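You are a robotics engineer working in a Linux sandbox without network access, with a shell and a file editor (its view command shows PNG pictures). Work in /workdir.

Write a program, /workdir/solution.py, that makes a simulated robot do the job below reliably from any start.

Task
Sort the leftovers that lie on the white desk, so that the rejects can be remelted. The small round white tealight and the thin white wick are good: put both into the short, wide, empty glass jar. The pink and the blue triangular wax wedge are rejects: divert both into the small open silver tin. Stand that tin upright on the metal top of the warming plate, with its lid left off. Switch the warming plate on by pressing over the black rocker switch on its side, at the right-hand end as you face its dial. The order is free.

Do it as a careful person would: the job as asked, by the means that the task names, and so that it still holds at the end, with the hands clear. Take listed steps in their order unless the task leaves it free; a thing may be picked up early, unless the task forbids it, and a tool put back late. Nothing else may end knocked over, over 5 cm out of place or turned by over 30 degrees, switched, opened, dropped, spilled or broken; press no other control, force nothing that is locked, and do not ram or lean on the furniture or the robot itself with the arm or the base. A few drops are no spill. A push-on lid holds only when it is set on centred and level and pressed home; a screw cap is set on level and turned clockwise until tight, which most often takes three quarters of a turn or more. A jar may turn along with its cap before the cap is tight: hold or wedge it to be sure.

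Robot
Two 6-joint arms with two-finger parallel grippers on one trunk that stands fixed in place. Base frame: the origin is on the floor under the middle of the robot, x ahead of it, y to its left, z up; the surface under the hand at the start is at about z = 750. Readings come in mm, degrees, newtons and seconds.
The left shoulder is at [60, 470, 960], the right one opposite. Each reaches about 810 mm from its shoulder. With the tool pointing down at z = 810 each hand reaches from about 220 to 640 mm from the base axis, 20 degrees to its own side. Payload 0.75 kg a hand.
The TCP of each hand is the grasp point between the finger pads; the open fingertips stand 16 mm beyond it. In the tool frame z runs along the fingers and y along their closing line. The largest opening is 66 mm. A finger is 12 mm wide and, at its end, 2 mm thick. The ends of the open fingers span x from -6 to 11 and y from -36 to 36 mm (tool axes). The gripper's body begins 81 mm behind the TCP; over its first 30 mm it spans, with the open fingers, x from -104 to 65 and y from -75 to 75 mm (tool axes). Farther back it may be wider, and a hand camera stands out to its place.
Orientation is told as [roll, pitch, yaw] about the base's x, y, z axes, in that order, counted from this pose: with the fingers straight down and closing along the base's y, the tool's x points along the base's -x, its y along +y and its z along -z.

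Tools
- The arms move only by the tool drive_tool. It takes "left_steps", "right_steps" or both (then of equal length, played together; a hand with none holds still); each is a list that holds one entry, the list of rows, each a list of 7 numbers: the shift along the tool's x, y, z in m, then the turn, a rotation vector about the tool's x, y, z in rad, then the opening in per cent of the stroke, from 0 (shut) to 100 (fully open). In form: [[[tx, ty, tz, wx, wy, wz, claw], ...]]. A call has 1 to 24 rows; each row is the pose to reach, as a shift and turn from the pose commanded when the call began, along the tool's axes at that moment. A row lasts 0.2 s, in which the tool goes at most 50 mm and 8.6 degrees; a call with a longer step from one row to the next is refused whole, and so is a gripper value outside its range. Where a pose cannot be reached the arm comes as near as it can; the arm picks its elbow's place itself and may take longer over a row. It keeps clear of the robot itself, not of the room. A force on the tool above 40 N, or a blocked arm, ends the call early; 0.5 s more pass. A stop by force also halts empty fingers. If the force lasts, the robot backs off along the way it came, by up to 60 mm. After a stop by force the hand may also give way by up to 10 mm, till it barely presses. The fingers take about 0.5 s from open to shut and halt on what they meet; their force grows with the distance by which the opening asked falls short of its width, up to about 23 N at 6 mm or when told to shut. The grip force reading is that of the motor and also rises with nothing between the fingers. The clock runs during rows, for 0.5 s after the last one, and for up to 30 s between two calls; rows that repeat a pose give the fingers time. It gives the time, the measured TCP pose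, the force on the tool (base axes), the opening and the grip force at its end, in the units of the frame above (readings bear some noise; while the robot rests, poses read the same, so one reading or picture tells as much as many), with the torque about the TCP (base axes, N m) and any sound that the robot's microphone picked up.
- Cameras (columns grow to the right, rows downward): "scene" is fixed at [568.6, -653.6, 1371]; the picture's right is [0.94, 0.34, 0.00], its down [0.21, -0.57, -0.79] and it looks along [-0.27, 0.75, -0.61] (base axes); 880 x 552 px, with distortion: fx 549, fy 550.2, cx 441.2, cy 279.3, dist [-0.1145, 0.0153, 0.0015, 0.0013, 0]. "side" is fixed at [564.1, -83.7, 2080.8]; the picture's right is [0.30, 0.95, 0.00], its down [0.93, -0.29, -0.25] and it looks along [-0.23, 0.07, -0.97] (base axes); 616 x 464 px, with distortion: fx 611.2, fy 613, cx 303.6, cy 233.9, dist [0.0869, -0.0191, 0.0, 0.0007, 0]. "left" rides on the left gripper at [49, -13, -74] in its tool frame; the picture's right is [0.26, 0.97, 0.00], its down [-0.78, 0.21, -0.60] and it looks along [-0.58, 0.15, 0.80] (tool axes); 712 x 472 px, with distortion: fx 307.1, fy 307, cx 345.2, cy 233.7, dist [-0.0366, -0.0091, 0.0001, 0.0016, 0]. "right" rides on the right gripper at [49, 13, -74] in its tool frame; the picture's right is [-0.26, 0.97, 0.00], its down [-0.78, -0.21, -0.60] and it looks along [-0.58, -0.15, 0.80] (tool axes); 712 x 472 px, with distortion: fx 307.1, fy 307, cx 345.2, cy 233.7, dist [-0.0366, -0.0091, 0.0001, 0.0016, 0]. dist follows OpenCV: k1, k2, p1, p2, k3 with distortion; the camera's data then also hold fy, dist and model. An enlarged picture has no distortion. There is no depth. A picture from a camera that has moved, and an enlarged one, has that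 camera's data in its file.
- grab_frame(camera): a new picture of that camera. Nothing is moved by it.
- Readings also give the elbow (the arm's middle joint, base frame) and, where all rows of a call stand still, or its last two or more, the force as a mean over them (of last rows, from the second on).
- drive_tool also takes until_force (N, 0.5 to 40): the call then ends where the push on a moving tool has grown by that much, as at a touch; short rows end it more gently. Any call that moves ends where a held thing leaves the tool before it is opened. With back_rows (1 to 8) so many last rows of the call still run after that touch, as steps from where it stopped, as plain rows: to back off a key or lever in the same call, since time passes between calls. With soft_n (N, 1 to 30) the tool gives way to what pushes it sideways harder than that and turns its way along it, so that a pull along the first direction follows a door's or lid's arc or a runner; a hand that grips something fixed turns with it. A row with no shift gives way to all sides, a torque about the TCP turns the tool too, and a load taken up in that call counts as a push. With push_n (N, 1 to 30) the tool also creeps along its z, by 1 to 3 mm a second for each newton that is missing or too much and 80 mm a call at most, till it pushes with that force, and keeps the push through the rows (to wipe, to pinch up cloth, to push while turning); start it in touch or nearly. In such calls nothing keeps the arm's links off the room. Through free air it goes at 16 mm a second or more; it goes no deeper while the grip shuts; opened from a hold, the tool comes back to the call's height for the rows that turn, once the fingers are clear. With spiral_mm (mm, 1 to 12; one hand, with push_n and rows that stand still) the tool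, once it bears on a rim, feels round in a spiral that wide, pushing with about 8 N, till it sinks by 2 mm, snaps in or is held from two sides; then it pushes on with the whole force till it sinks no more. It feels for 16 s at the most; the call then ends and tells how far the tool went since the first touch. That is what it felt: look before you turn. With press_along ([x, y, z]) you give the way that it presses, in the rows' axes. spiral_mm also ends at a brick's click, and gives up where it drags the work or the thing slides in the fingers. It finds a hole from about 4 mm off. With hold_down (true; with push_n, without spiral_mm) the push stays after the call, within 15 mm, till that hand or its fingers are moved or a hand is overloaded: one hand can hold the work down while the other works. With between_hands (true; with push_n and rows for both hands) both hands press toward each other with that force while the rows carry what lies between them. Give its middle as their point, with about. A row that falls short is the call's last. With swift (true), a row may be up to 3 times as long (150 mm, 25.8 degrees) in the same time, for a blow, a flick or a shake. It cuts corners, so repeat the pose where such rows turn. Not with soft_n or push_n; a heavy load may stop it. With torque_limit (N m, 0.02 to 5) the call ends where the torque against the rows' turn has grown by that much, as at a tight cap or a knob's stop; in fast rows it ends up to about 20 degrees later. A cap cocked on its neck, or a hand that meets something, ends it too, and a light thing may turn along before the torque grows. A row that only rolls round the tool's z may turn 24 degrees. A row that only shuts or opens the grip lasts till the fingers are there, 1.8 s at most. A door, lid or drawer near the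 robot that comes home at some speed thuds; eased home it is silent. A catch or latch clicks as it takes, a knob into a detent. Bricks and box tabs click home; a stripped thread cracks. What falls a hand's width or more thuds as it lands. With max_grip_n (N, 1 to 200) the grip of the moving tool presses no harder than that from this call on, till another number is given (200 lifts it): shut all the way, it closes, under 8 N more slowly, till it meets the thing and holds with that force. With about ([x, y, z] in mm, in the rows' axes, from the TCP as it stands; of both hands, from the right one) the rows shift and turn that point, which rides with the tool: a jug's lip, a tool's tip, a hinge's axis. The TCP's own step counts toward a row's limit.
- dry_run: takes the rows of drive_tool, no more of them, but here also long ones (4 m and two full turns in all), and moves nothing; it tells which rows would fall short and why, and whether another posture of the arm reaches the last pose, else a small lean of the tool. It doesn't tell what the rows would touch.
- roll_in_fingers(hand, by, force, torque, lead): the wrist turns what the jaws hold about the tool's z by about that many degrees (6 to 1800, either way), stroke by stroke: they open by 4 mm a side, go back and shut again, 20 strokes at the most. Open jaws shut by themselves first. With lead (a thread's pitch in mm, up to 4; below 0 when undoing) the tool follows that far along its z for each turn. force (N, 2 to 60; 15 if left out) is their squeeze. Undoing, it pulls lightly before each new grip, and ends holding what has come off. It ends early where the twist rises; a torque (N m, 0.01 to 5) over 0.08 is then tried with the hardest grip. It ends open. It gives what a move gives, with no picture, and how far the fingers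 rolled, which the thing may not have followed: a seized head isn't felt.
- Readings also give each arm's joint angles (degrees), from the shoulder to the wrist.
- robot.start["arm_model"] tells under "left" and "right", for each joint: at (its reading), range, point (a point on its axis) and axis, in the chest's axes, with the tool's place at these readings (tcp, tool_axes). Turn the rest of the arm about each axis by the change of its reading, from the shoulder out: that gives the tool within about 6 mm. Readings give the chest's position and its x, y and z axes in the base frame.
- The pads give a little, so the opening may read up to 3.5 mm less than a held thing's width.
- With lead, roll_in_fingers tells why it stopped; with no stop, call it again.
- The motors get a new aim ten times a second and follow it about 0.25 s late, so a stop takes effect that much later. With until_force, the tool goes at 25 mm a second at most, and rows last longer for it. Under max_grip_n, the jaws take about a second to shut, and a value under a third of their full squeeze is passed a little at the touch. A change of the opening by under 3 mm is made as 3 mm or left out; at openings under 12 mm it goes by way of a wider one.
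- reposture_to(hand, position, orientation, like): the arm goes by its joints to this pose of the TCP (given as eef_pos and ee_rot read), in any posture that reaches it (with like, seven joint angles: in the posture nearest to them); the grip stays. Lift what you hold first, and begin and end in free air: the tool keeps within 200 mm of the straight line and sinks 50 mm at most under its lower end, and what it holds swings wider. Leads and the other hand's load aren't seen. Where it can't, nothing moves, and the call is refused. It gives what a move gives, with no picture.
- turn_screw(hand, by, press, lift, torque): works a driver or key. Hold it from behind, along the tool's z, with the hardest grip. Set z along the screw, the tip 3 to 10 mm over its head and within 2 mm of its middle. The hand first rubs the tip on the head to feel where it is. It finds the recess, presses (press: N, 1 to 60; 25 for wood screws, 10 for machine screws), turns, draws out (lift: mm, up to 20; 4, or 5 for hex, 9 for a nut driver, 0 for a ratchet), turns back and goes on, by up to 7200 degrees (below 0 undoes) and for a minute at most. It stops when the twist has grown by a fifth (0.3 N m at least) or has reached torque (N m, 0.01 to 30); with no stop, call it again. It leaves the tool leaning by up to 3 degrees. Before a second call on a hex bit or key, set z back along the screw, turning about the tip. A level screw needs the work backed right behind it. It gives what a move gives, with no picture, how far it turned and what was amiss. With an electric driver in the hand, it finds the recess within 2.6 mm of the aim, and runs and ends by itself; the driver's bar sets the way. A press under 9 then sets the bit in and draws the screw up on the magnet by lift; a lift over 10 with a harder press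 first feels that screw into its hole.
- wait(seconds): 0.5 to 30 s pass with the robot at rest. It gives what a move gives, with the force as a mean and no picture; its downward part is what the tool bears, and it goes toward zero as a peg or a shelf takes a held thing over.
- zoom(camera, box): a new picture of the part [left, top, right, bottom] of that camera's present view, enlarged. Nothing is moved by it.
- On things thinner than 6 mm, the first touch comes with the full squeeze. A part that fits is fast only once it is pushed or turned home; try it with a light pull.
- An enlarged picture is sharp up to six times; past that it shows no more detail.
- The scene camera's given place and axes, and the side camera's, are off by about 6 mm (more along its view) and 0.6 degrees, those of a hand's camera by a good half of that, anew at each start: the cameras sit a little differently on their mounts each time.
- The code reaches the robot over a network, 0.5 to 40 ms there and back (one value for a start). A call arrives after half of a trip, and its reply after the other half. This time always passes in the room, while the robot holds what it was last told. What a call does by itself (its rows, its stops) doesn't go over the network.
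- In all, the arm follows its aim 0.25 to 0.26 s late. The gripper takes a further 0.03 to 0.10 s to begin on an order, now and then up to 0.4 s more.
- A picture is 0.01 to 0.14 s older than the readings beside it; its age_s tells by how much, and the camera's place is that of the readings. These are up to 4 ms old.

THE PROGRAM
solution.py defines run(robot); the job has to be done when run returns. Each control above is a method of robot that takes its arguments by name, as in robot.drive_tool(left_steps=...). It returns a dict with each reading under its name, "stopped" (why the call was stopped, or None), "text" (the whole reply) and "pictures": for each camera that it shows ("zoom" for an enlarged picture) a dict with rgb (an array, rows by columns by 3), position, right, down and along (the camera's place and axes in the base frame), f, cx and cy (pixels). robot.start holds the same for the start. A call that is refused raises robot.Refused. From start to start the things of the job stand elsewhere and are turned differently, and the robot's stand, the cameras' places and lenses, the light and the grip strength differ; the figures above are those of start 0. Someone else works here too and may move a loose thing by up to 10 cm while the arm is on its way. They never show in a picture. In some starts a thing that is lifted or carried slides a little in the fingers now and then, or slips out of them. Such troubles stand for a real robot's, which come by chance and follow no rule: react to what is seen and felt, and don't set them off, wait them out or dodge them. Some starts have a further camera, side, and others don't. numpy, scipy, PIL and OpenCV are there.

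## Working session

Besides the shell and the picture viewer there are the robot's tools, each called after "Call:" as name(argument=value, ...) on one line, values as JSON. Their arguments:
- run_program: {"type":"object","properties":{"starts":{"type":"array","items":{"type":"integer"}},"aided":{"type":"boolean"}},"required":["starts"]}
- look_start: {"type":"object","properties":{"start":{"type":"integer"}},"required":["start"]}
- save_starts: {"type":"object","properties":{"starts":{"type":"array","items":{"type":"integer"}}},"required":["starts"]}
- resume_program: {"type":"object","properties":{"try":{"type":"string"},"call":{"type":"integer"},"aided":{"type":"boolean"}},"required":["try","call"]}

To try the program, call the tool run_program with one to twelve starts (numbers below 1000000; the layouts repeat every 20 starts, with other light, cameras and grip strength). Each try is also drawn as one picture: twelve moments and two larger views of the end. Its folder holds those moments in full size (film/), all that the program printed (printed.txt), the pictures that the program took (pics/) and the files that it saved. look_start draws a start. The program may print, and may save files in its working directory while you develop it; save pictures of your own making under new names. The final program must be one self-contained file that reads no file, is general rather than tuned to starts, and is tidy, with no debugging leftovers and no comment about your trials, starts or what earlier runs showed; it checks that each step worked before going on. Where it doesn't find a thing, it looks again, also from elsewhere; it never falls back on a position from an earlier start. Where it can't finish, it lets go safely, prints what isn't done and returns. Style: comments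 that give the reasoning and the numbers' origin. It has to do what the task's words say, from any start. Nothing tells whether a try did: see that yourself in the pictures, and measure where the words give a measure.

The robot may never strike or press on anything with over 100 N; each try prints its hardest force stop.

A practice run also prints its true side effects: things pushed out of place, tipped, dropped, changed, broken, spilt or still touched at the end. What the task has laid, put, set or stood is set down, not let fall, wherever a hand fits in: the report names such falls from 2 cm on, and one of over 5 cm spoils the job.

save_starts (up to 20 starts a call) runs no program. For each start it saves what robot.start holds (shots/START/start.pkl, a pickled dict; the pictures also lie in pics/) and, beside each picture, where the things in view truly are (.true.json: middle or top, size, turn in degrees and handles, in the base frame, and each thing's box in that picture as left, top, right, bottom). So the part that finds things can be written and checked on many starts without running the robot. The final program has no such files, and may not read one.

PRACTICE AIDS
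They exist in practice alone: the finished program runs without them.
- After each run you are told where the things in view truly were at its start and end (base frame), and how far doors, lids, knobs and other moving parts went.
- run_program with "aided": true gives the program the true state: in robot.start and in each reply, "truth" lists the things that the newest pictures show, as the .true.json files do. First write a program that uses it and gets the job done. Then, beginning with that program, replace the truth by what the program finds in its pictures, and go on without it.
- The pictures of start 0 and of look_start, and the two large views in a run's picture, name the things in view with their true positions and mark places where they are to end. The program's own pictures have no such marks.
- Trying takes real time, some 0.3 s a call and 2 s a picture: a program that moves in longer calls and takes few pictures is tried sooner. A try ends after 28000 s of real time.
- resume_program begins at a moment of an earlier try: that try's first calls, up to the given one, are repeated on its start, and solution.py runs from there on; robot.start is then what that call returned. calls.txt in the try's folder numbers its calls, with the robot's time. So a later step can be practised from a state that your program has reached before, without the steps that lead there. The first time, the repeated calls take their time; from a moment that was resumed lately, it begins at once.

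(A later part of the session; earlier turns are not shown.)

```bash
cd /workdir && cat src/d_room.py src/e_arm.py
```

```text
# ------------------------------------------------------------------------------------------
# The shapes of the gripper and of what it must keep clear of
# ------------------------------------------------------------------------------------------

STROKE = 66.0
TIP = np.array([3.6, 0.0, 16.3])    # midway between the fingertips' ends, in the tool frame


def finger_section(up, opening, side):
    """A finger's four corners, up mm above its end: near and far from the camera, outer first.

    The fingers are wedges. The slopes are those of their outline in the hand cameras.
    """
    near, far = 8.5 + 0.22 * up, -1.2 - 0.34 * up
    outer, inner = opening / 2 + 2.6 + 0.39 * min(up, 62), opening / 2 + 0.09 * up
    return np.array([[x, side * y, TIP[2] - up] for y in (outer, inner) for x in (near, far)])


def block(*spans):
    """Points on the faces of a box, about 20 mm apart."""
    ticks = [np.linspace(a, b, 2 + int((b - a) / 20)) for a, b in spans]
    points = np.array(list(itertools.product(*ticks)))
    return points[np.any((points == points.min(axis=0)) | (points == points.max(axis=0)), axis=1)]


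# The rail, the camera, the bracket opposite the camera and the wrist.
HAND_BODY = np.vstack([block((-45, 30), (-75, 75), (-110, -81)), block((28, 68), (-36, 36), (-95, -60)),
                       block((-128, -65), (-28, 28), (-135, -92)), block((-45, 45), (-45, 45), (-240, -110))])


@functools.lru_cache(maxsize=64)
def gripper_points(opening):
    sections = [finger_section(up, opening, side) for up in range(0, 97, 6) for side in (-1, 1)]
    outer_middles = [section[:2].mean(axis=0) for section in sections]
    return np.vstack(sections + outer_middles + [HAND_BODY])


class Slab(NamedTuple):
    """An upright box: a span along each level axis of a frame, and its top."""
    frame: Pose
    along: tuple
    across: tuple
    top: float

    def beside(self, points):
        x, y, _ = self.frame.local(points).T
        x, y = np.maximum(self.along[0] - x, x - self.along[1]), np.maximum(self.across[0] - y, y - self.across[1])
        return np.hypot(np.maximum(x, 0), np.maximum(y, 0)) + np.minimum(np.maximum(x, y), 0)


class Drum(NamedTuple):
    """An upright cylinder."""
    centre: np.ndarray
    radius: float
    top: float

    def beside(self, points):
        return np.hypot(points[..., 0] - self.centre[0], points[..., 1] - self.centre[1]) - self.radius


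def clearance(points, solids, enough=20.0):
    """The least distance from the points to the solids, up to enough; below zero inside one."""
    points, least = points.reshape(-1, 3), enough
    middle = points.mean(axis=0)
    extent = np.abs(points[:, :2] - middle[:2]).max() * 1.42
    for solid in solids:
        low = points[points[:, 2] < solid.top + least] if solid.beside(middle) < extent + least else []
        if len(low):
            beside, above = solid.beside(low), low[:, 2] - solid.top
            gap = np.hypot(np.maximum(beside, 0), np.maximum(above, 0)) + np.minimum(np.maximum(beside, above), 0)
            least = min(least, float(gap.min()))
    return least


# The plank that carries both arms juts out over the desk's near edge.
PLANK = Slab(ORIGIN, (-200, 178), (-700, 700), 834.0)

# The warming plate in its own frame: the origin is the middle of its metal top, x runs to the
# switch's end and y away from the dial.
PLATE_TOP = 862.0
HOLES = np.array([[(i - 5.5) * 12.09, (j - 2) * 12.2, 0] for i in range(12) for j in range(5)])


def plate_solids(plate):
    """Its housing, top and dial, the heat gun beside it, and the carton and stock behind it."""
    return [Slab(plate, (-140, 158), (-81, 81), 843.0), Slab(plate, (-100, 100), (-52, 52), PLATE_TOP),
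            Slab(plate, (0, 45), (-98, -80), 815.0), Slab(plate, (-430, -160), (-70, 70), 812.0),
            Slab(plate, (-400, 400), (135, 600), 985.0)]


# ------------------------------------------------------------------------------------------
# One arm: true poses in, rows out
# ------------------------------------------------------------------------------------------

class Stopped(Failed):
    """The robot ended a move early."""


class Arm:
    """Moves one arm by true tool poses.

    Three things lie between a command and the true pose. Each joint sags under the links'
    weight and sticks by a fixed angle short of its aim; both show in the readings and are
    added to the command beforehand. Each reading is also off by an angle that only a camera
    can tell; calibrate() finds those.
    """
    SAG = np.array([0, 0.17, 0.09, 1.0, 0.7, 0])             # degrees for each N m
    STICK = np.array([0.18, 1.05, 0.48, 0.16, 0.22, 0.22])   # degrees
    SPREAD = np.array([1.2, 0.5, 0.5, 3, 3, 3, 0.8, 0.8, 0.8, 0.4, 0.4, 0.4, 0.5, 0.5, 0.5])

    def __init__(self, robot, side):
        self.robot, self.side, self.chain = robot, side, Chain(side)
        self.errors = np.zeros(15)      # joint offsets, the tool's nudge, the shoulder's shift
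        self.way = np.zeros(6)          # the way that each joint last moved
        self.claw = STROKE
        self.load = np.zeros((0, 3))    # points of what is held, in the tool frame
        self.heard = ""
        self.take(robot.start)
        self.command, self.unsure = self.told, True     # the commanded pose; whether it is a guess
        self.mount = self.told.inverse().then(given_pose(robot.start["pictures"][side]))

    def take(self, reply):
        angles = Rotation.from_euler("xyz", reply[self.side + "_ee_rot"], degrees=True)
        self.told = Pose(np.array(reply[self.side + "_eef_pos"], float), angles.as_matrix() @ TOOL_DOWN)
        # The pose is told more finely than the joint angles, so these are taken from it.
        coarse, fine = np.delete(reply[self.side + "_joint angles"], 2), self.chain.joints(self.told)
        self.q = fine if fine is not None and np.abs(fine - coarse).max() < 1 else coarse
        self.opening = float(reply[self.side + "_opening"])
        self.force = np.array(reply[self.side + "_contact_force"], float)
        self.heard += str(reply.get("text", ""))

    def pose_at(self, q, errors=None):
        errors = self.errors if errors is None else errors
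        return self.chain.pose(q + errors[:6]).nudged(errors[6:12]).moved(errors[12:])

    def camera_at(self, q, errors):
        return self.pose_at(q, errors).then(self.mount)

    def joints_for(self, pose, slack=0.0):
        """The readings at which the tool truly has this pose, or None if it is out of reach."""
        nudge = ORIGIN.nudged(self.errors[6:12])
        q = self.chain.joints(pose.moved(-self.errors[12:]).then(nudge.inverse()))
        if q is None:
            return None
        q = q - self.errors[:6]
        return q if np.all((q > Chain.LOW - slack) & (q < Chain.HIGH + slack)) else None

    @property
    def pose(self):
        return self.pose_at(self.q)

    def points(self, opening=None):
        return np.vstack([gripper_points(self.opening if opening is None else opening), self.load])

    def aim(self, q):
        """The command that leaves the joints at q when they arrive by self.way."""
        return self.chain.pose(q - self.SAG * self.chain.weight_torques(q) + self.STICK * self.way)

    def find_command(self):
        """Rows count from the commanded pose. At the start and after a stop that is unknown,
        and a reposture to the place where the tool already is makes it known."""
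        self.way = np.zeros(6)
        pose = self.aim(self.q)
        angles = Rotation.from_matrix(pose.R @ TOOL_DOWN).as_euler("xyz", degrees=True)
        like = np.insert(self.q, 2, 0.0)
        self.take(self.robot.reposture_to(hand=self.side, position=pose.p.tolist(),
                                          orientation=angles.tolist(), like=like.tolist()))
        self.command, self.unsure = pose, False

    def drive(self, poses, **options):
        """Send commanded poses, cut into rows and calls of the lengths that drive_tool takes."""
        steps = []
        for pose in poses:
            last = steps[-1] if steps else self.command
            shift, turn = pose.p - last.p, to_rotvec(last.R.T @ pose.R)
            count = int(max(np.linalg.norm(shift) / 48, np.linalg.norm(turn) / 8.3)) + 1
            steps += [Pose(last.p + shift * k / count, last.R @ from_rotvec(turn * k / count))
                      for k in range(1, count + 1)]
        for first in range(0, len(steps), 24):
            part, back = steps[first:first + 24], self.command.inverse()
            rows = [[*(step.p / 1000).tolist(), *np.radians(to_rotvec(step.R)).tolist(),
                     float(100 * self.claw / STROKE)] for step in map(back.then, part)]
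            reply = self.robot.drive_tool(**{self.side + "_steps": [rows]}, **options)
            self.take(reply)
            self.command = part[-1]
            if reply["stopped"]:
                # The robot now holds about the pose that it reads; travel() makes that exact.
                self.command, self.way, self.unsure = self.told, np.zeros(6), True
                raise Stopped(f"the {self.side} arm stopped: {reply['stopped']}")

    def follow(self, path, onward=False, **options):
        """Go through these joint readings, one to a row; onward, the way the joints last went."""
        poses, play = [], self.q.copy()
        for q in path:
            # A joint counts as turning back once it is asked back by more than its noise.
            moving = (np.abs(q - play) > 0.04) & (not onward)
            self.way = np.where(moving, np.sign(q - play), self.way)
            play = np.where(moving, q, play)
            poses.append(self.aim(q))
        self.drive(poses, **options)

    def line(self, start, goal, step, slack=6.0):
        """Joint readings along a straight line, step mm to a row, or None if out of reach.

        The tool turns as it would if the joints went straight from end to end, which never
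        leads the wrist through the end of its range.
        """
        first, last = self.joints_for(start, 30.0), self.joints_for(goal, slack)
        if first is None or last is None:
            return None
        count = int(max(np.linalg.norm(goal.p - start.p) / step, np.abs(last - first).max() / 6.5)) + 1
        keep = np.linalg.norm(to_rotvec(start.R.T @ goal.R)) < 20 and abs(last[5] - first[5]) < 90
        path = []
        for share in np.arange(1, count + 1) / count:
            axes = (start.R @ from_rotvec(share * to_rotvec(start.R.T @ goal.R)) if keep
                    else self.pose_at(first + share * (last - first)).R)
            path.append(self.joints_for(Pose(start.p + share * (goal.p - start.p), axes), slack + 6))
        return None if any(q is None for q in path) else path

    def slide(self, goal, step=12.0, within=None, **options):
        """Go straight to a pose; with within, correct until the readings are that near (mm)."""
        path = self.line(self.pose, goal, step)
        if path is None:
            raise Failed(f"the {self.side} arm cannot reach {goal.p.round()}")
        self.follow(path + path[-1:], **options)
        if within:
            self.settle(goal, within)

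    def settle(self, goal, within):
        """Correct the tool's place with the three big joints; the wrist's only jump about."""
        asked = self.chain.joints(self.command)
        for _ in range(4):
            miss = goal.p - self.pose.p
            if np.linalg.norm(miss) < within:
                return
            effect = np.column_stack([self.pose_at(self.q + turn).p - self.pose.p for turn in np.eye(6)[:3]])
            short = np.append(np.linalg.solve(effect, miss), np.zeros(3))
            moving = np.abs(short) > 0.07
            way = np.where(moving, np.sign(short), self.way)
            asked = asked + 0.9 * short * moving + self.STICK * (way - self.way)
            self.way = way
            self.drive([self.chain.pose(asked)] * 2)

    def route(self, goal, solids, step, start=None):
        """Up, across and down to a pose, no higher than it takes to clear the solids."""
        start, points = start or self.pose, self.points()
        ends = min(clearance(end.place(points), solids) for end in (start, goal))
        low = min(start.p[2], goal.p[2])
        for height in low + np.array([0, 15, 30, 45, 60, 80, 100, 125, 150, 180, 220, 260]):
            stops = [start] + [end.moved(UP * max(0, height - end.p[2])) for end in (start, goal)] + [goal]
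            legs = [self.line(a, b, step) for a, b in zip(stops, stops[1:])
                    if a is stops[1] or np.linalg.norm(a.p - b.p) > 1]
            if any(leg is None for leg in legs):
                continue
            across = legs[int(height - start.p[2] > 1)]
            swept = np.array([self.pose_at(q).place(points) for q in across])
            if min(clearance(swept, solids), swept[..., 2].min() - DESK) >= min(18.0, max(ends - 1, 8.0)):
                return [q for leg in legs for q in leg]
        return None

    def travel(self, goal, solids, step=30.0, within=None):
        if self.unsure:
            self.find_command()
        path = self.route(goal, solids, step)
        if path is None:
            # From one stretched pose to another the way leads back in, over the arm's own side.
            via = self.rest_pose(reach=380, swing=25)
            legs = self.route(via, solids, step), self.route(goal, solids, step, via)
            if None in legs:
                raise Failed(f"no clear way for the {self.side} arm to {goal.p.round()}")
            path = legs[0] + legs[1]
        self.follow(path + path[-1:])
        if within:
            self.settle(goal, within)

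    def rest_pose(self, reach=270.0, swing=0.0):
        """High in front of its own shoulder, where the hand is out of everybody's way."""
        angle = self.chain.sign * swing
        return Pose(at_height(self.chain.shoulder + reach * heading(angle), 1030), rot_z(angle) @ TOOL_DOWN)

    def grip(self, opening, **options):
        self.claw = float(np.clip(opening, 0, STROKE))
        self.drive([self.command] * 3, **options)

    def ease(self):
        """Stop pressing: aim at the pose that the tool has."""
        self.way = np.zeros(6)
        self.drive([self.aim(self.q)])

    def feel(self):
        self.take(self.robot.wait(seconds=0.5))

    def look(self, points=None, margin=1.25):
        """A picture from the hand's camera, enlarged round the points if some are given."""
        view = take_view(self.robot, self.side, self.pose.then(self.mount), points, margin)
        for side, (low, high) in itertools.product((-1, 1), ((0, 30), (30, 62))):
            corners = [finger_section(up, self.opening, side) for up in (low, high)]
            view.hide(self.pose.place(np.vstack(corners)), view.focal[0] / 55)
        if len(self.load):
            view.hide(self.pose.place(self.load), view.focal[0] / 30)
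        return view


def take_view(robot, camera, pose, points=None, margin=1.25):
    """A new picture of a camera whose true pose is known, enlarged round the points if given."""
    if points is not None:
        whole = View(robot.start["pictures"][camera], pose)
        size = np.array(whole.grey.shape[::-1], float)
        uv = whole.project(points).reshape(-1, 2)
        # Past six times an enlargement shows no more.
        box = size * np.clip((np.ptp(uv, axis=0) * margin / size).max(), 1 / 6, 1)
        corner = np.clip((uv.min(axis=0) + uv.max(axis=0) - box) / 2, 0, size - box)
        if box[0] < 0.8 * size[0]:
            reply = robot.zoom(camera=camera, box=[int(v) for v in (*corner, *(corner + box))])
            return View(reply["pictures"]["zoom"], pose)
    return View(robot.grab_frame(camera=camera)["pictures"][camera], pose)
```

```bash
cd /workdir && cat src/f_calib.py
```

```text
# ------------------------------------------------------------------------------------------
# Calibration: each hand camera by the fingertips, everything else by the plate's holes
# ------------------------------------------------------------------------------------------

def edge_steps(grey, uv, normals, reach):
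    """How far along each normal the picture brightens most steeply, and by how much in all."""
    ticks = np.arange(-reach, reach + 0.1, 0.25)
    profile = sample(grey, uv[:, None] + ticks[:, None] * normals[:, None])
    slope = ndimage.gaussian_filter1d(profile, 3, axis=1, order=1)
    weight = (slope - 0.5 * slope.max(axis=1, keepdims=True)).clip(0)
    return weight @ ticks / (weight.sum(axis=1) + 1e-9), profile[:, -1] - profile[:, 0]


def fit_mount(picture, mount, opening):
    """Move a hand camera in the tool frame till the dark fingertips are where it sees them.

    Returns the camera's frame and the share of the outline that agrees with it.
    """
    points, tangents = [], []
    for side in (-1, 1):
        end, above = finger_section(0, opening, side), finger_section(24, opening, side)
        for a, b, count in ((end[0], above[0], 10), (end[3], end[2], 5), (above[3], end[3], 10)):
            points.append(np.linspace(a, b, count + 2)[1:-1])
            tangents.append(np.tile(side * unit(b - a), (count, 1)))
    points, tangents, view = np.vstack(points), np.vstack(tangents), View(picture, mount)
    outward = unit(view.project(points + tangents) - view.project(points))[:, ::-1] * [1, -1]
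    shifts = np.array(list(itertools.product(np.arange(-14, 14.1, 1.0), repeat=3)))
    uv, tone = view.project(points - shifts[:, None]), np.sqrt(cv2.GaussianBlur(view.grey, (0, 0), 1.2))
    contrast = (sample(tone, uv + 2.5 * outward) - sample(tone, uv - 2.5 * outward)).mean(axis=1)

    def camera(x):
        return Pose(x[:3], rot_z(x[3])).then(mount)

    x = np.append(shifts[np.argmax(contrast)], 0.0)
    for _ in range(3):
        uv = view.project(points, camera(x))
        offset, rise = edge_steps(view.grey, uv, outward, 4)
        edge = uv + offset[:, None] * outward

        def misses(x):
            across = ((view.project(points, camera(x)) - edge) * outward).sum(axis=1)
            return np.append(across * (rise > 25), x / [8, 8, 8, 2])

        fit = optimize.least_squares(misses, x, loss="soft_l1", f_scale=0.5)
        x = fit.x
    return camera(x), float(np.mean((np.abs(fit.fun[:-4]) < 1) & (rise > 25)))


def find_holes(view, low, high):
    """The 12 by 5 holes in the plate's top, sought between two corners.

    Returns those seen, in the plate's frame, and their pixels; or None.
    """
    sheet = view.sheet(low, high, PLATE_TOP, 0.5)
    grey = sheet.rgb.mean(axis=2)
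    ground = cv2.medianBlur(grey.astype(np.uint8), 13).astype(np.float32)
    dark = cv2.GaussianBlur((ground - grey) / (ground + 20), (0, 0), 1.8)
    spots, depth = peaks(dark * (sheet.seen & (ground > 70)), 13, 0.035)
    xy = sheet.xy(spots)
    if len(xy) < 45:
        return None
    tree = spatial.cKDTree(xy)
    cells = np.array(list(itertools.product(range(-12, 13), repeat=2)))
    tried = np.zeros(len(xy), bool)
    for seed in range(len(xy)):
        # A hole inside the grid has two opposite pairs of neighbours, square to each other.
        gaps, near = tree.query(xy[seed], 5)
        arms = xy[near[1:]] - xy[seed]
        arms = arms[np.argsort(np.arctan2(arms[:, 1], arms[:, 0]))]
        if (tried[seed] or gaps[1] < 8.5 or gaps[4] > 15.5
                or np.abs(arms[:2] + arms[2:]).max() > 2 or abs(unit(arms[0]) @ unit(arms[1])) > 0.35):
            continue
        guess, span = xy[seed] + cells @ (arms[:2] - arms[2:]) / 2, np.abs(cells).max(axis=1)
        for ring in (1, 2, 3, 5, 8, 12, 12):
            gaps, near = tree.query(guess)
            hit = (gaps < 1.6) & (span <= ring) & (depth[near] > 0.3 * depth[seed])
            warp = cv2.findHomography(np.float32(cells[hit]), np.float32(xy[near[hit]]))[0] \
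                if hit.sum() >= 8 else None
            if warp is None:
                break
            guess = cv2.perspectiveTransform(np.float32([cells]), warp)[0]
        else:
            tried[near[hit]] = True
            found = number_holes(hit.reshape(25, 25), xy[near].reshape(25, 25, 2))
            if found:
                return found[0], view.project(at_height(found[1], PLATE_TOP))
    return None


def number_holes(hit, xy):
    """Match the hit cells of a lattice to HOLES, if exactly one place of the grid fits them."""
    for hit, xy in ((hit, xy), (hit.T, xy.swapaxes(0, 1))):
        counts = np.lib.stride_tricks.sliding_window_view(hit, (12, 5)).sum(axis=(2, 3))
        second, best = np.sort(counts, axis=None)[-2:]
        if best >= 42 and best - second >= 2:
            i, j = np.unravel_index(counts.argmax(), counts.shape)
            hit, xy = hit[i:i + 12, j:j + 5], xy[i:i + 12, j:j + 5]
            basis = np.linalg.lstsq(np.c_[HOLES[hit.ravel(), :2], np.ones(best)], xy[hit], rcond=None)[0]
            # The dial faces the robot, so the plate's y points away from it and its x to the right.
            signs = [1 if basis[0, 1] < 0 else -1, 1 if basis[1, 0] > 0 else -1, 1]
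            return HOLES[hit.ravel()] * signs, xy[hit]
    return None


def plate_frame(x):
    return Pose(at_height(x[:2], PLATE_TOP), rot_z(x[2]))


def sight_plate(view, low, high):
    """The plate's frame in the camera's, from its holes; None if they are not seen."""
    found = find_holes(view, low, high)
    if found is None:
        return None
    holes, uv = found
    frame = plate_frame([*(low + high)[:2] / 2, -90])
    for loss in ("linear", "soft_l1"):
        fit = optimize.least_squares(lambda x: (view.project(frame.nudged(x).place(holes)) - uv).ravel(),
                                     np.zeros(6), loss=loss, f_scale=0.3)
        frame = frame.nudged(fit.x)
    # A tilt beyond all that the readings may be off by means that the holes were mismatched.
    sound = np.median(np.abs(fit.fun)) < 0.6 and frame.R[2, 2] > np.cos(np.radians(14))
    return view.pose.inverse().then(frame) if sound else None


def adjust(sightings, plate):
    """Fit the plate's place and the errors of the arms and fixed cameras to sightings of the plate.

    A sighting is (arm or fixed camera, joint readings, the plate's frame in the camera's).
    """
    owners = list(dict.fromkeys(owner for owner, *_ in sightings))
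    spread = np.concatenate([[60, 60, 20]] + [owner.SPREAD for owner in owners])
    cuts = np.cumsum([3] + [len(owner.SPREAD) for owner in owners])[:-1]
    guess = np.array([*plate.p[:2], bearing(plate.R[:, 0])])

    def misses(x):
        place, *errors = np.split(x * spread, cuts)
        frame, out = plate_frame(guess + place), [x]
        for owner, q, seen in sightings:
            expected = owner.camera_at(q, errors[owners.index(owner)]).inverse().then(frame)
            # The readings' rounding and the holes' blur leave this much at 300 mm.
            noise = np.array([0.2, 0.2, 0.25, 0.04, 0.04, 0.04]) * max(1.0, np.linalg.norm(seen.p) / 300)
            out.append(np.append(seen.p - expected.p, to_rotvec(seen.R @ expected.R.T)) / noise)
        return np.concatenate(out)

    start = optimize.least_squares(misses, np.zeros(len(spread)), max_nfev=8).x
    fit = optimize.least_squares(misses, start, loss="soft_l1", f_scale=2.0, max_nfev=8)
    place, *errors = np.split(fit.x * spread, cuts)
    for owner, own in zip(owners, errors):
        owner.errors = own
    return plate_frame(guess + place)


class FixedCamera:
    SPREAD = np.array([5, 5, 8, 0.5, 0.5, 0.5])     # the errors to expect, in the camera's frame
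    q = None

    def __init__(self, robot, name):
        self.robot, self.name, self.errors = robot, name, np.zeros(6)
        self.told = given_pose(robot.start["pictures"][name])

    def camera_at(self, q, errors):
        return self.told.nudged(errors)

    def look(self, points=None, margin=1.25):
        return take_view(self.robot, self.name, self.told.nudged(self.errors), points, margin)


def vantage(arm, target, swing, reach, height, spin, slant):
    """A tool pose that shows the target slant degrees off the tool's axis, toward the fingertips.

    The wrist is at this reach and height, swung by so much from the target toward the arm's own side.
    """
    wrist = at_height(arm.chain.shoulder, height)
    wrist += reach * heading(bearing(target - wrist) - arm.chain.sign * swing)
    axes = rot_z(bearing(target - wrist) + arm.chain.sign * spin) @ TOOL_DOWN
    sight = unit(np.array([-46.0, -arm.mount.p[1], 46 / np.tan(np.radians(slant))]))
    for _ in range(5):
        camera = wrist + axes @ (arm.mount.p + [0, 0, Chain.HAND])
        axes = from_rotvec(np.degrees(np.cross(axes @ sight, unit(target - camera)))) @ axes
    return Pose(wrist + axes[:, 2] * Chain.HAND, axes)


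# Postures that differ in every joint, so that each joint's offset shows by itself.
VANTAGES = [(0, 420, 1220, 0, 14), (-14, 500, 1160, 45, 14), (0, 500, 1150, -10, 42), (22, 520, 1130, -45, 14),
            (25, 340, 1200, 20, 14), (5, 330, 1130, -25, 35), (10, 460, 1200, 0, 14), (-8, 420, 1230, -30, 14)]


def calibrate(robot, arms, cameras):
    """Find the warming plate and, by its holes, the errors of the arms and the cameras."""
    plate = locate_plate(arms, cameras)
    sightings = []

    def sight(owner):
        # Until an arm is calibrated its camera may be 8 degrees off, 70 mm at this distance.
        known = any(earlier is owner for earlier, *_ in sightings)
        reach = np.array([100, 130, 0]) if not known else np.array([60, 100, 0])
        view = owner.look(at_height(plate.p + reach * [[1, 1, 0], [1, -1, 0], [-1, 1, 0], [-1, -1, 0]], PLATE_TOP), 1)
        seen = sight_plate(view, plate.p - [130, 160, 0], plate.p + [130, 160, 0])
        if seen:
            sightings.append((owner, owner.q, seen))
        return view if seen else None

    for arm in arms:
        arm.travel(arm.rest_pose(), [PLANK])
    for camera in cameras:
        sight(camera)
    for arm in arms:
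        count, mounted = 0, 0.0
        for place in VANTAGES:
            pose = vantage(arm, plate.p, *place)
            if count == 5 or arm.joints_for(pose) is None:
                continue
            arm.travel(pose, [PLANK] + plate_solids(plate), 40)
            if sight(arm):
                count += 1
                if count == 1:
                    plate = adjust(sightings, plate)
        if count < 3:
            raise Failed(f"the {arm.side} hand's camera saw the plate's holes only {count} times")
        arm.travel(arm.rest_pose(), [PLANK] + plate_solids(plate), 40)
    return adjust(sightings, plate), sightings


def locate_plate(arms, cameras):
    """The plate's frame, roughly: from the fixed cameras, else from the hands, else from nearer."""
    low, high = np.array([340, -300]), np.array([760, 450])
    tiles = [np.array([[x + a, y + b, PLATE_TOP] for a in (-150, 150) for b in (-150, 150)])
             for x in (540,) for y in (160, 0, 320, -160)]

    def views():
        for owner in cameras + arms:
            yield owner.look()
        for camera, tile in itertools.product(cameras, tiles):
            yield camera.look(tile, 1)
        for arm, tile in itertools.product(arms, tiles):
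            pose = vantage(arm, tile.mean(axis=0), *VANTAGES[0])
            if arm.joints_for(pose) is not None:
                arm.travel(pose, [PLANK])
                yield arm.look(tile, 1)
                arm.travel(arm.rest_pose(), [PLANK])

    for view in views():
        seen = sight_plate(view, low, high)
        if seen:
            frame = view.pose.then(seen)
            return plate_frame([*frame.p[:2], bearing(frame.R[:, 0])])
    raise Failed("the warming plate was not found")
```

```bash
cd /workdir && cat src/h_plan.py
```

```text
# ------------------------------------------------------------------------------------------
# Choosing how to take a thing and how to let it go
# ------------------------------------------------------------------------------------------

def circle(radius, z, count=24):
    angles = np.linspace(0, 2 * np.pi, count, endpoint=False)
    return np.column_stack([radius * np.cos(angles), radius * np.sin(angles), np.full(count, float(z))])


# Each thing's outline in its own frame, whose origin lies on the desk under its middle.
# A wedge's tip points along y; the wick's tab is at its -x end.
WEDGE = np.array([[3, 19.5], [-3, 19.5], [-13.3, -5.5], [-12.3, -7], [-17.5, -19.3],
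                  [17.5, -19.3], [12.3, -7], [13.3, -5.5]])
WICK_TAB, WICK_END = np.array([-55.0, 0, 7.3]), np.array([55.0, 0, 1.3])
BODIES = {
    "tealight": np.vstack([circle(19, 0), circle(19, 16)]),
    "wick": np.vstack([np.linspace(WICK_TAB, WICK_END, 23), WICK_TAB + circle(7, 0, 8)[:, ::-1]]),
    "pink wedge": np.vstack([at_height(WEDGE, 0), at_height(WEDGE, 6)]),
    "blue wedge": np.vstack([at_height(WEDGE, 0), at_height(WEDGE, 6)]),
    "tin": np.vstack([circle(36, 0), circle(36, 38), circle(32, 50)]),
    "jar": np.vstack([circle(40, 0), circle(40, 88)]),
    "lid": np.vstack([circle(36, 0), circle(36, 11)]),
}


class Vessel(NamedTuple):
    inner: float        # the radius at which the fingers meet the mouth
    rim: float          # above its foot
    depth: float        # how far below the rim a thing may be held, over what already lies in there


VESSELS = {"jar": Vessel(34.5, 88.0, 62.0), "tin": Vessel(28.6, 50.0, 33.0)}
# How much wider than a thing the fingers open to let it go, and the room left beside them then.
LET_GO = {"tealight": (3.0, 0.0), "wick": (9.0, 3.0), "pink wedge": (5.0, 1.2), "blue wedge": (5.0, 1.2)}


def solid_of(name, place):
    body = BODIES[name]
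    top = place.p[2] + body[:, 2].max()
    if name == "wick":
        return Slab(place, (-56, 56), (-5, 5), top)
    return Drum(place.p, np.hypot(*body.T[:2]).max(), top)


def tool_axes(yaw, lean=0.0):
    """The fingers close square to the heading yaw and point lean degrees from down toward it."""
    return rot_z(yaw) @ TOOL_DOWN @ rot_y(-lean)


def tips_at(point, axes):
    return Pose(np.asarray(point, float) - axes @ TIP, axes)


def backed(pose, distance):
    return pose.moved(-distance * pose.R[:, 2])


class Grip(NamedTuple):
    tool: Pose          # in the thing's frame
    lean: float
    width: float        # of the thing between the fingers
    opening: float      # of the fingers on the way there
    cost: float


LEANS = (0, 10, -10, 20, -20, 28, 36, 44)


def grips(name):
    """All the ways to take a thing. A lean costs something but lets an arm reach farther."""
    def grip(x, y, z, yaw, lean, width, spare, cost=0.0):
        # The tips are 10 mm wide, so leaning lowers one corner.
        tool = tips_at([x, y, z + 4.8 * abs(np.sin(np.radians(lean)))], tool_axes(yaw, lean))
        return Grip(tool, lean, width, width + spare, cost + 0.3 * abs(lean) + 0.8 * (18 - spare))

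    if name == "tealight":
        # By its top 5 mm, so that it hangs as far as can be into the jar.
        return [grip(0, 0, 11 - abs(lean) / 10, yaw, lean, 38, spare)
                for yaw, lean, spare in itertools.product(range(0, 360, 15), LEANS, (18, 10))]
    if name == "tin":
        # Too wide for the fingers, so by the wall of its neck, one finger inside.
        return [grip(*(side * 31 * heading(yaw + 90))[:2], 39, yaw, lean, 2, 18)
                for yaw, lean, side in itertools.product(range(0, 360, 15), LEANS, (-1, 1))]
    if name == "wick":
        # Near the free end, the fingers pointing toward the tab: that is part of the turn
        # which brings the wick upright over the jar.
        return [grip(x, 0, 0.3, yaw, lean * sign, 2.5, 18, 0.4 * abs(lean - 25) - 0.3 * abs(lean) + 0.3 * abs(x - 28))
                for x, lean, (yaw, sign) in itertools.product((28, 40, 14, 0, -14), (35, 25, 15, 5, -5, -15, -25),
                                                              ((180, 1), (0, -1)))]
    # A wedge: one finger flat on a side, the other on the corner opposite.
    lines = [(0, 0, 0, 39, 0), (-2.1, -12.0, -69.5, 34.5, 6), (2.1, -12.0, 69.5, 34.5, 6)]
    return [grip(x, y, 0.3, yaw + flip + twist, lean, width, spare, cost + abs(twist) / 2)
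            for (x, y, yaw, width, cost), flip, twist, lean, spare
            in itertools.product(lines, (0, 180), (0, -10, 10), LEANS, (18, 10))]


def strain(arm, poses, points, solids):
    """How awkward these tool poses are; infinite if one is out of reach or touches a solid."""
    q = arm.joints_for(poses[0])
    if q is None or any(arm.joints_for(pose) is None for pose in poses[1:]):
        return np.inf
    gap = clearance(np.array([pose.place(points) for pose in poses]), solids)
    if gap < 3 or poses[0].place(HAND_BODY)[:, 2].min() < DESK + 10:
        return np.inf
    return (0.5 * max(0, 58 - q[2]) + 0.3 * max(0, 30 - q[4]) + 0.05 * abs(q[3]) + 0.02 * abs(q[5])
            + 1.5 * max(0, 14 - gap))


def deepest(points, axes, vessel, margin):
    """Where the TCP is, from the middle of the rim, when these tool points are deepest in a vessel.

    The fingers are wedges and stop at the rim long before their tips are down.
    """
    shifts = np.arange(-70, 70.1, 2)[:, None] * unit(np.cross(axes[:, 1], UP))
    turned = points @ axes.T
    outside = np.linalg.norm(turned[None, :, :2] + shifts[:, None, :2], axis=2) > vessel.inner - margin
    height = np.maximum(np.where(outside, 1 - turned[:, 2], -np.inf).max(axis=1),
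                        -vessel.depth - turned[:, 2].min())
    best = np.nonzero(height < height.min() + 0.4)[0]
    best = best[len(best) // 2]
    return shifts[best] + UP * height[best]


class Release(NamedTuple):
    """A tool pose, counted from the middle of a vessel's rim or from where a thing is to stand."""
    tool: Pose
    cost: float


def fine_fingers(opening):
    return np.vstack([finger_section(up, opening, side) for up in range(0, 60) for side in (-1, 1)])


def releases_into(name, grip, vessel):
    """The ways to hold a thing so gripped low in a vessel. The lower it is, the less it falls."""
    load = grip.tool.local(BODIES[name])
    wider, margin = LET_GO[name]
    points = np.vstack([fine_fingers(grip.width + wider), HAND_BODY, load])
    if name == "wick":
        # Tab first and steep enough to go in: it is longer than the jar is wide.
        sign = np.sign(load[0, 0])
        leans = [(grip.lean + sign * steep, 0.5 * (70 - steep)) for steep in (70, 62, 55, 50)]
    else:
        leans = [(lean, 0.6 * abs(lean - grip.lean)) for lean in LEANS if abs(lean - grip.lean) <= 20]
    out = []
    for lean, cost in leans:
        axes = tool_axes(0, lean)
        tool = Pose(deepest(points, axes, vessel, margin), axes)
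        hang = tool.place(load)[:, 2]
        if abs(lean) <= 60 and hang.mean() < (-5 if name == "wick" else 0):
            low = hang.min() if name == "wick" else hang.mean()
            out.append(Release(tool, cost + 0.2 * abs(lean) + low))
    least = min((release.cost for release in out), default=0)
    return [Release(Pose(np.zeros(3), rot_z(yaw)).then(tool), cost - least)
            for (tool, cost), yaw in itertools.product(out, range(0, 360, 15))]


def releases_level(grip):
    """The ways to set a thing so gripped down as it stood: any turn about the upright."""
    return [Release(Pose(np.zeros(3), rot_z(yaw)).then(grip.tool), 0.0) for yaw in range(0, 360, 15)]


def cheapest(options, extra_cost):
    """The option with the least sum of its own cost and the extra one, and that sum."""
    best, least = None, np.inf
    for option in sorted(options, key=lambda option: option.cost):
        if option.cost >= least:
            break
        total = option.cost + extra_cost(option)
        if total < least:
            best, least = option, total
    return best, least


# The rocker in the plate's frame: where its raised upper half is pressed.
ROCKER = np.array([161.5, 9.5, -51.0])


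class Press(NamedTuple):
    tool: Pose          # in the plate's frame, just touching the rocker
    cost: float


def presses():
    """The ways to touch the rocker with a corner of the shut fingertips.

    Square to the plate's end is best, but the switch is at the limit of the right arm's reach,
    and pointing more along the arm makes it longer.
    """
    tip = np.vstack([finger_section(0, 0, side) for side in (-1, 1)])
    out = []
    for skew, lean in itertools.product((0, 10, 20, 30, 40, 50), (35, 45, 55, 62, 70)):
        axes = tool_axes(180 - skew, lean)
        corners = tip @ axes.T
        first = corners[corners[:, 0] < corners[:, 0].min() + 1].mean(axis=0)
        out.append(Press(Pose(ROCKER - first, axes), 0.25 * skew + 0.3 * abs(lean - 45)))
    return out
```

```bash
cd /workdir && cat src/i_job.py e_truth.py
```

```text
# ------------------------------------------------------------------------------------------
# The job
# ------------------------------------------------------------------------------------------

HOVER = 65.0        # from this far back along the tool the camera sees a thing whole, above the fingers
GOES_INTO = {"tealight": "jar", "wick": "jar", "pink wedge": "tin", "blue wedge": "tin"}
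AREA = np.array([[185.0, -440.0], [690.0, 440.0]])      # the part of the desk that is searched
# Where each hand looks down at it: x, y and the lean toward +x. Each sees a strip across the desk.
OVERVIEWS = {"left": [(280, 240, 0), (420, 240, 5), (420, 20, 15), (280, 20, 0)],
             "right": [(280, -230, 0), (430, -230, 5), (580, -230, 20), (350, -40, 10)]}


class Job:
    def __init__(self, robot):
        self.robot = robot
        self.arms = [Arm(robot, side) for side in ("left", "right")]
        self.cameras = [FixedCamera(robot, name) for name in ("scene", "side") if name in robot.start["pictures"]]
        self.plate = None
        self.places = {}        # where things were last seen standing
        self.done = set()
        self.held = None        # (arm, name, grip)

    def solids(self, without=None):
        solids = [PLANK] + (plate_solids(self.plate) if self.plate else [])
        solids += [solid_of(name, place) for name, place in self.places.items() if name != without]
        if "wick" in self.done and "jar" in self.places:
            solids.append(Drum(self.places["jar"].p, 55, 868.0))
        return solids

    def overviews(self):
        """Pictures of the whole desk, from the fixed cameras and from each free hand."""
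        free = [arm for arm in self.arms if not len(arm.load)]
        for arm in free:
            self.rest(arm)
        views = [camera.look(np.array([[x, y + side, DESK] for x in AREA[:, 0] for side in (-150, 150)]), 1.0)
                 for camera in self.cameras for y in (-280, 0, 280)]
        for arm in free:
            arm.claw = STROKE
            for x, y, lean in OVERVIEWS[arm.side]:
                axes = rot_y(-lean) @ tool_axes(arm.chain.sign * 15)
                pose = backed(tips_at([x, y, DESK], axes), 290)
                arm.travel(pose, self.solids(), 45)
                views.append(arm.look())
            self.rest(arm)
        return views

    def move(self, arm, pose, within=None, without=None):
        """Bring one arm somewhere while the other rests."""
        for other in self.arms:
            if other is not arm:
                self.rest(other)
        arm.travel(pose, self.solids(without), 20 if len(arm.load) else 35, within)

    def rest(self, arm):
        if np.linalg.norm(arm.pose.p - arm.rest_pose().p) > 30:
            arm.travel(arm.rest_pose(), self.solids(), 40)

    # Planning -----------------------------------------------------------------------------

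    def target(self, name):
        """The point that a thing's releases are counted from."""
        if name == "tin":
            return self.plate.p
        return self.places[GOES_INTO[name]].p + UP * VESSELS[GOES_INTO[name]].rim

    def plan_release(self, arm, name, grip, spot=None):
        """The best release at the thing's goal or, given a spot, on the desk there."""
        target, vessel = self.target(name) if spot is None else spot, GOES_INTO.get(name) if spot is None else None
        options = releases_into(name, grip, VESSELS[vessel]) if vessel else releases_level(grip)
        points = gripper_points(grip.opening)
        solids = [solid for solid in self.solids(vessel) if apart(getattr(solid, "centre", ORIGIN.p), target) > 1]

        def extra(release):
            pose = release.tool.moved(target)
            poses = [pose, pose.moved(45 * UP)] + ([self.lookout(pose, target, name)] if vessel else [])
            return strain(arm, poses, points, solids)

        return cheapest(options, extra)

    @staticmethod
    def lookout(release, rim, name):
        """The pose from which the loaded hand checks the vessel."""
        return backed(tips_at(rim, release.R), 115 if name == "wick" else HOVER)

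    def plan(self, name, arms=None):
        """The arm and the grip for a thing, and a spot on the desk if it must change hands there."""
        place, solids = self.places[name], self.solids(name)
        spots = [None] + self.free_spots(name)[:3]
        for spot in spots:
            best = []
            for arm in arms or self.arms:
                onward = {}

                def extra(grip):
                    pose = place.then(grip.tool)
                    cost = strain(arm, [pose, backed(pose, 30), backed(pose, HOVER), pose.moved(40 * UP)],
                                  gripper_points(grip.opening), solids)
                    # Grips that hold the thing alike are released alike.
                    alike = tuple(np.round(grip.tool.local(np.zeros(3)) / 4)) + (grip.lean,)
                    if cost < np.inf and alike not in onward:
                        onward[alike] = self.plan_release(arm, name, grip, spot)[1]
                    return cost + onward.get(alike, np.inf)

                grip, cost = cheapest(grips(name), extra)
                best.append((cost, arm.side, arm, grip))
            cost, _, arm, grip = min(best)
            if grip:
                return arm, grip, spot
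        raise Failed(f"no hand fits round the {name} where it lies")

    def free_spots(self, name, arm=None):
        """Bare places on the desk that both arms reach, the most open and most central first."""
        solids = self.solids(name)
        spots = [np.array([x, y, DESK]) for x in range(250, 371, 20) for y in range(-100, 101, 20)]
        room = [clearance(spot, solids, 120) for spot in spots]
        need = np.hypot(*BODIES[name].T[:2]).max() + 25
        ranked = sorted(zip(spots, room), key=lambda pair: 0.3 * apart(pair[0], [290, 0]) - min(pair[1], need + 40))
        return [spot for spot, gap in ranked if gap > need]

    # Handling -----------------------------------------------------------------------------

    def approach(self, name):
        """Bring a hand over a thing and make sure that it is still there."""
        for _ in range(4):
            if name not in self.places:
                self.seek(name)
            arm, grip, spot = self.plan(name)
            arm.claw = grip.opening
            planned = self.places[name]
            self.move(arm, backed(planned.then(grip.tool), HOVER))
            if self.spot(arm, name) and not has_moved(planned, self.places[name], 6):
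                planned = self.places[name]
                arm.slide(backed(planned.then(grip.tool), 22), within=1.5)
                if self.spot(arm, name) and not has_moved(planned, self.places[name], 4):
                    return arm, grip, spot
                arm.slide(backed(arm.pose, HOVER - 22))
        raise Failed(f"the {name} was not where the hand looked for it")

    def touch(self, arm, pose, way=-UP, beyond=8.0):
        """Move the tool along a way to about this pose, till something stops it; then ease off.

        The arm gives 1 to 2 N for each mm that it is held back, so steps of 2 mm are gentle.
        """
        arm.slide(pose.moved(-6 * way), 8, within=1.5)
        arm.slide(pose.moved(-3 * way))
        force, lag = arm.force @ way, (pose.p - arm.pose.p) @ way - 3
        for depth in np.arange(0, beyond + 0.1, 2):
            arm.slide(pose.moved(depth * way), onward=True)
            held_back = (pose.p - arm.pose.p) @ way + depth - min(lag, 1)
            if held_back > 3 or (held_back > 1 and force - arm.force @ way > 3.5):
                break
        arm.ease()

    def pick(self, name):
        arm, grip, spot = self.approach(name)
        pose = self.places[name].then(grip.tool)
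        if name in ("tealight", "tin"):
            arm.slide(pose, 8, within=1.5)
        else:
            self.touch(arm, pose)
        arm.grip(0)
        arm.load = grip.tool.local(BODIES[name])
        self.held = arm, name, grip
        del self.places[name]
        print(name, arm.side, "lean", grip.lean, "width", grip.width, "op", arm.opening, "err", (arm.pose.p - pose.p).round(1))
        self.check_width()
        arm.slide(pose.moved(35 * UP), 8)
        self.check_hold()
        return spot

    def check_width(self):
        arm, name, grip = self.held
        # The pads give, so the opening reads less than the thing; shut on nothing it reads zero.
        if not max(grip.width - 7, 0.5) < arm.opening < grip.width + 4:
            raise Failed(f"the fingers are {arm.opening:.1f} mm apart on the {name}, not {grip.width:.0f}")

    def let_go(self, opening):
        arm = self.held[0]
        arm.grip(opening)
        arm.load, self.held = np.zeros((0, 3)), None

    def over_vessel(self):
        """Carry the held thing to just over its vessel; returns the pose to let it go at."""
        arm, name, grip = self.held
        vessel = GOES_INTO[name]
        for _ in range(5):
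            if vessel not in self.places:
                self.seek(vessel)
            release, _ = self.plan_release(arm, name, grip)
            if release is None:
                raise Failed(f"the {arm.side} hand cannot bring the {name} to the {vessel}")
            planned, rim = self.places[vessel], self.target(name)
            self.move(arm, self.lookout(release.tool.moved(rim), rim, name))
            self.check_hold()
            if not self.spot(arm, vessel) or has_moved(planned, self.places[vessel], 6):
                continue
            planned, rim = self.places[vessel], self.target(name)
            pose = release.tool.moved(rim)
            arm.travel(pose.moved(UP * (rim[2] + 12 - pose.place(arm.points())[:, 2].min())),
                       self.solids(), 15, within=1.2)
            if self.spot(arm, vessel) and not has_moved(planned, self.places[vessel], 4):
                return release.tool.moved(self.target(name))
        raise Failed(f"the {vessel} was not where the hand looked for it")

    def put_in(self):
        arm, name, grip = self.held
        pose = self.over_vessel()
        self.check_width()
        arm.slide(pose.moved(UP), 7)
        print("release lean %.0f" % np.degrees(np.arccos(-pose.R[2, 2])), "low", arm.pose.place(arm.load)[:, 2].min().round(1), "err", (arm.pose.p - pose.p).round(1))
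        width = arm.opening
        self.let_go(width + 1.5 + LET_GO[name][0])
        if name == "wick":
            arm.slide(backed(arm.pose, 30), 8)
        else:
            # Fingers that have opened against the rim would lift the vessel, so they shut a
            # little before they rise. If they cannot, the thing is still between them.
            arm.grip(width - 12)
            if arm.opening > width - 6:
                arm.slide(arm.pose.moved(5 * UP))
                arm.grip(width + 8)
                arm.grip(width - 12)
        arm.slide(arm.pose.moved(45 * UP), 10)
        return arm

    def set_down(self, spot=None):
        """Stand the held thing on the plate, or on the desk at the spot."""
        arm, name, grip = self.held
        release, _ = self.plan_release(arm, name, grip, spot)
        if release is None:
            raise Failed(f"the {arm.side} hand cannot set the {name} down")
        pose = release.tool.moved(self.target(name) if spot is None else spot)
        self.move(arm, pose.moved(22 * UP))
        self.check_hold()
        self.touch(arm, pose)
        place = pose.then(grip.tool.inverse())
        self.let_go(grip.opening)
        arm.slide(arm.pose.moved(30 * UP), 8)
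        self.places[name] = place
        return arm

    def deliver(self, name):
        for _ in range(3):
            spot = self.pick(name)
            if spot is None:
                arm = self.set_down() if name == "tin" else self.put_in()
                return self.check_delivered(arm, name)
            self.set_down(spot)

    def recover(self):
        """After a mishap: stand a thing that is still held on the desk, and lift the hands clear."""
        if self.held:
            arm, name, grip = self.held
            print("recover", name, arm.opening, arm.pose.p.round())
            if arm.opening > 0.5 and arm.pose.place(arm.load)[:, 2].min() > DESK + 12:
                try:
                    arm.feel()
                    self.check_width()
                    arm.slide(arm.pose.moved(15 * UP))
                    self.set_down(self.free_spots(name, arm)[0])
                except (Failed, IndexError) as trouble:
                    print(trouble)
            if self.held:
                self.let_go(grip.opening)
        for arm in self.arms:
            if arm.pose.p[2] < 960:
                arm.slide(backed(arm.pose, 25), 8)
                arm.slide(arm.pose.moved(30 * UP))

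    def switch_on(self):
        arm, pose = self.plan_press()
        inward = -self.plate.R[:, 0]
        arm.claw = 0.0
        self.move(arm, backed(pose, HOVER), within=1.5)
        pose = pose.moved(self.find_switch(arm))
        arm.slide(pose.moved(-9 * inward), 10, within=1.2)
        arm.slide(pose.moved(-5 * inward))
        arm.heard = ""
        # The rocker snaps over within 3 mm; 8 allows for all errors and presses with under 10 N.
        for depth in range(-2, 9, 2):
            arm.slide(pose.moved(depth * inward), onward=True)
            if "click" in arm.heard:
                break
        print("press", depth, self.plate.R.T @ (arm.pose.p - pose.p), "click" in arm.heard)
        arm.slide(pose.moved(-15 * inward), 8)
        arm.slide(backed(pose, HOVER))
        self.check_lamp(arm)

    def attempt(self, name):
        for _ in range(4):
            try:
                self.switch_on() if name == "switch" else self.deliver(name)
                self.done.add(name)
                return
            except Failed as trouble:
                print(f"{name}: {trouble}")
                self.recover()

    def plan_press(self):
        arm, points = self.arms[1], gripper_points(0.0)
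        behind_tips = points[points[:, 2] < TIP[2] - 14]

        def extra(press):
            pose = self.plate.then(press.tool)
            return strain(arm, [pose, backed(pose, HOVER), pose.moved(-6 * self.plate.R[:, 0])], behind_tips, self.solids())

        press, _ = cheapest(presses(), extra)
        if press is None:
            raise Failed("the right hand cannot reach the switch")
        return arm, self.plate.then(press.tool)


def has_moved(before, after, distance):
    return apart(before.p, after.p) > distance or np.linalg.norm(to_rotvec(before.R.T @ after.R)) > 1.5 * distance

import pickle,time
np.set_printoptions(precision=1,suppress=True,linewidth=200)
NAMES={'tealight':'tealight','empty candle jar':'jar','waxed wick':'wick','candle tin':'tin','candle tin lid':'lid'}
class Spy:
    def __init__(s,robot): s.r=robot;s.start=robot.start;s.T={};s.raw={};s.W={};s.note(robot.start);s.last=None
    def note(s,r):
        W=[t for t in r.get('truth',[]) if t['name']=='wax wedge' and t['centre'][1]<550]
        if not s.W and len(W)==2: W.sort(key=lambda t:t['centre'][1]);s.W={'pink wedge':W[0],'blue wedge':W[1]}
        elif s.W and W:
            for perm in [min(itertools.permutations(s.W,len(W)),key=lambda pm:sum(np.linalg.norm(np.subtract(s.W[n]['centre'],t['centre']))**.5 for n,t in zip(pm,W)))]:
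                for n,t in zip(perm,W): s.W[n]=t
        old=dict(s.T);s.T.update(s.W)
        for t in r.get('truth',[]):
            if t['name'] in NAMES: s.T[NAMES[t['name']]]=t
            s.raw[t['name']+(' top' if 'top' in t else '')]=t
        for n,t in old.items():
            d=np.subtract(s.T[n]['centre'],t['centre'])
            if np.linalg.norm(d)>6 and s.job and n!=s.job.last_held and n not in s.job.done: print('  MOVED',n,d,'t',r.get('time_s'),[int(np.linalg.norm(a.pose.p-t['centre'])) for a in s.job.arms],'doing',s.job.doing)
    job=None
    def __getattr__(s,n):
        f=getattr(s.r,n)
        def g(**k):
            r=f(**k);s.note(r);s.last=r;return r
        return g
    def place(s,n):
        t=s.T[n];return Pose(at_height(t['centre'],DESK),rot_z(t['yaw'] if 'wedge' in n or n=='wick' else 0))
LOG=[]
def keep(j,tag,v,arm=None):
    d=dict(v.__dict__,pose=tuple(v.pose),rgb=cv2.imencode('.png',v.rgb.astype(np.uint8))[1],free=cv2.imencode('.png',v.free)[1],grey=None)
    LOG.append(dict(tag=tag,view=d,T=dict(j.robot.T),plate=tuple(j.plate),arm=arm and (arm.side,tuple(arm.pose),arm.opening,arm.load),held=j.held and (j.held[1],tuple(j.held[2].tool)),done=set(j.done)));return v
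class TruthJob(Job):
    last_held=doing=None
    def prepare(s):
        s.robot.job=s
        for a in s.arms: a.mount,q=fit_mount(s.robot.start['pictures'][a.side],a.mount,a.opening)
        s.plate,S=calibrate(s.robot,s.arms,s.cameras)
        print('plate',s.plate.p-s.robot.raw['warming plate top']['top'],'%.1f'%bearing(s.plate.R[:,0]))
        for v in s.overviews(): keep(s,'survey',v)
        for n in s.robot.T: s.places[n]=s.robot.place(n)
    def pick(s,n):
        s.doing=n;s.last_held=None;return Job.pick(s,n)
    def check_width(s):
        s.last_held=s.held[1];Job.check_width(s)
    def seek(s,n):
        for v in s.overviews(): keep(s,'resurvey',v)
        print('  seek',n,s.robot.T[n]['centre'],s.robot.T[n]['tilt'])
        s.places[n]=s.robot.place(n)
    def spot(s,arm,n):
        keep(s,'spot '+n,arm.look(),arm);s.places[n]=s.robot.place(n);return True
    def check_hold(s):
        arm,n,g=s.held;s.check_width();keep(s,'hold '+n,arm.look(),arm);t=s.robot.T[n];c=arm.pose.then(g.tool.inverse()).place([0,0,t['size'][2]/2])
        e=(np.array(t['centre'])-c)@arm.pose.R
        if np.abs(e).max()>4: print('  hold',n,e,'tilt',t['tilt'],'op',arm.opening)
    def check_delivered(s,arm,n):
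        v='tin' if n=='tin' else GOES_INTO[n];p=s.places[v].p;arm.claw=STROKE;yaw=bearing(p-arm.chain.shoulder)
        for lean in (-8,10,25,40):
            g=backed(tips_at(p+UP*VESSELS[v].rim,tool_axes(yaw,lean)),HOVER+15)
            if arm.joints_for(g) is not None: s.move(arm,g);keep(s,'check '+n,arm.look(),arm);break
        t=s.robot.T[n];print('==',n,np.array(t['centre'])-(s.robot.T[v]['centre'] if n!='tin' else s.plate.p),t['tilt'])
        if n!='tin' and apart(t['centre'],s.robot.T[v]['centre'])>30: raise Failed('missed')
    def find_switch(s,arm):
        keep(s,'switch',arm.look(),arm);return np.zeros(3)
    def check_lamp(s,arm,tag='lamp on'):
        lamp=s.plate.place([-100,-83,-60]);s.move(arm,vantage(arm,lamp,*VANTAGES[0]));keep(s,tag,arm.look(lamp+np.array([[-50,-50,-50],[50,50,50]])),arm)
def run(robot):
    robot=Spy(robot);j=TruthJob(robot)
    try:
        j.prepare();j.check_lamp(j.arms[1],'lamp off')
        for n in ('tealight','wick','pink wedge','blue wedge','tin','switch'): j.attempt(n)
        for v in j.overviews(): keep(j,'final',v)
    finally: pickle.dump(LOG,open('log.pkl','wb'))
```

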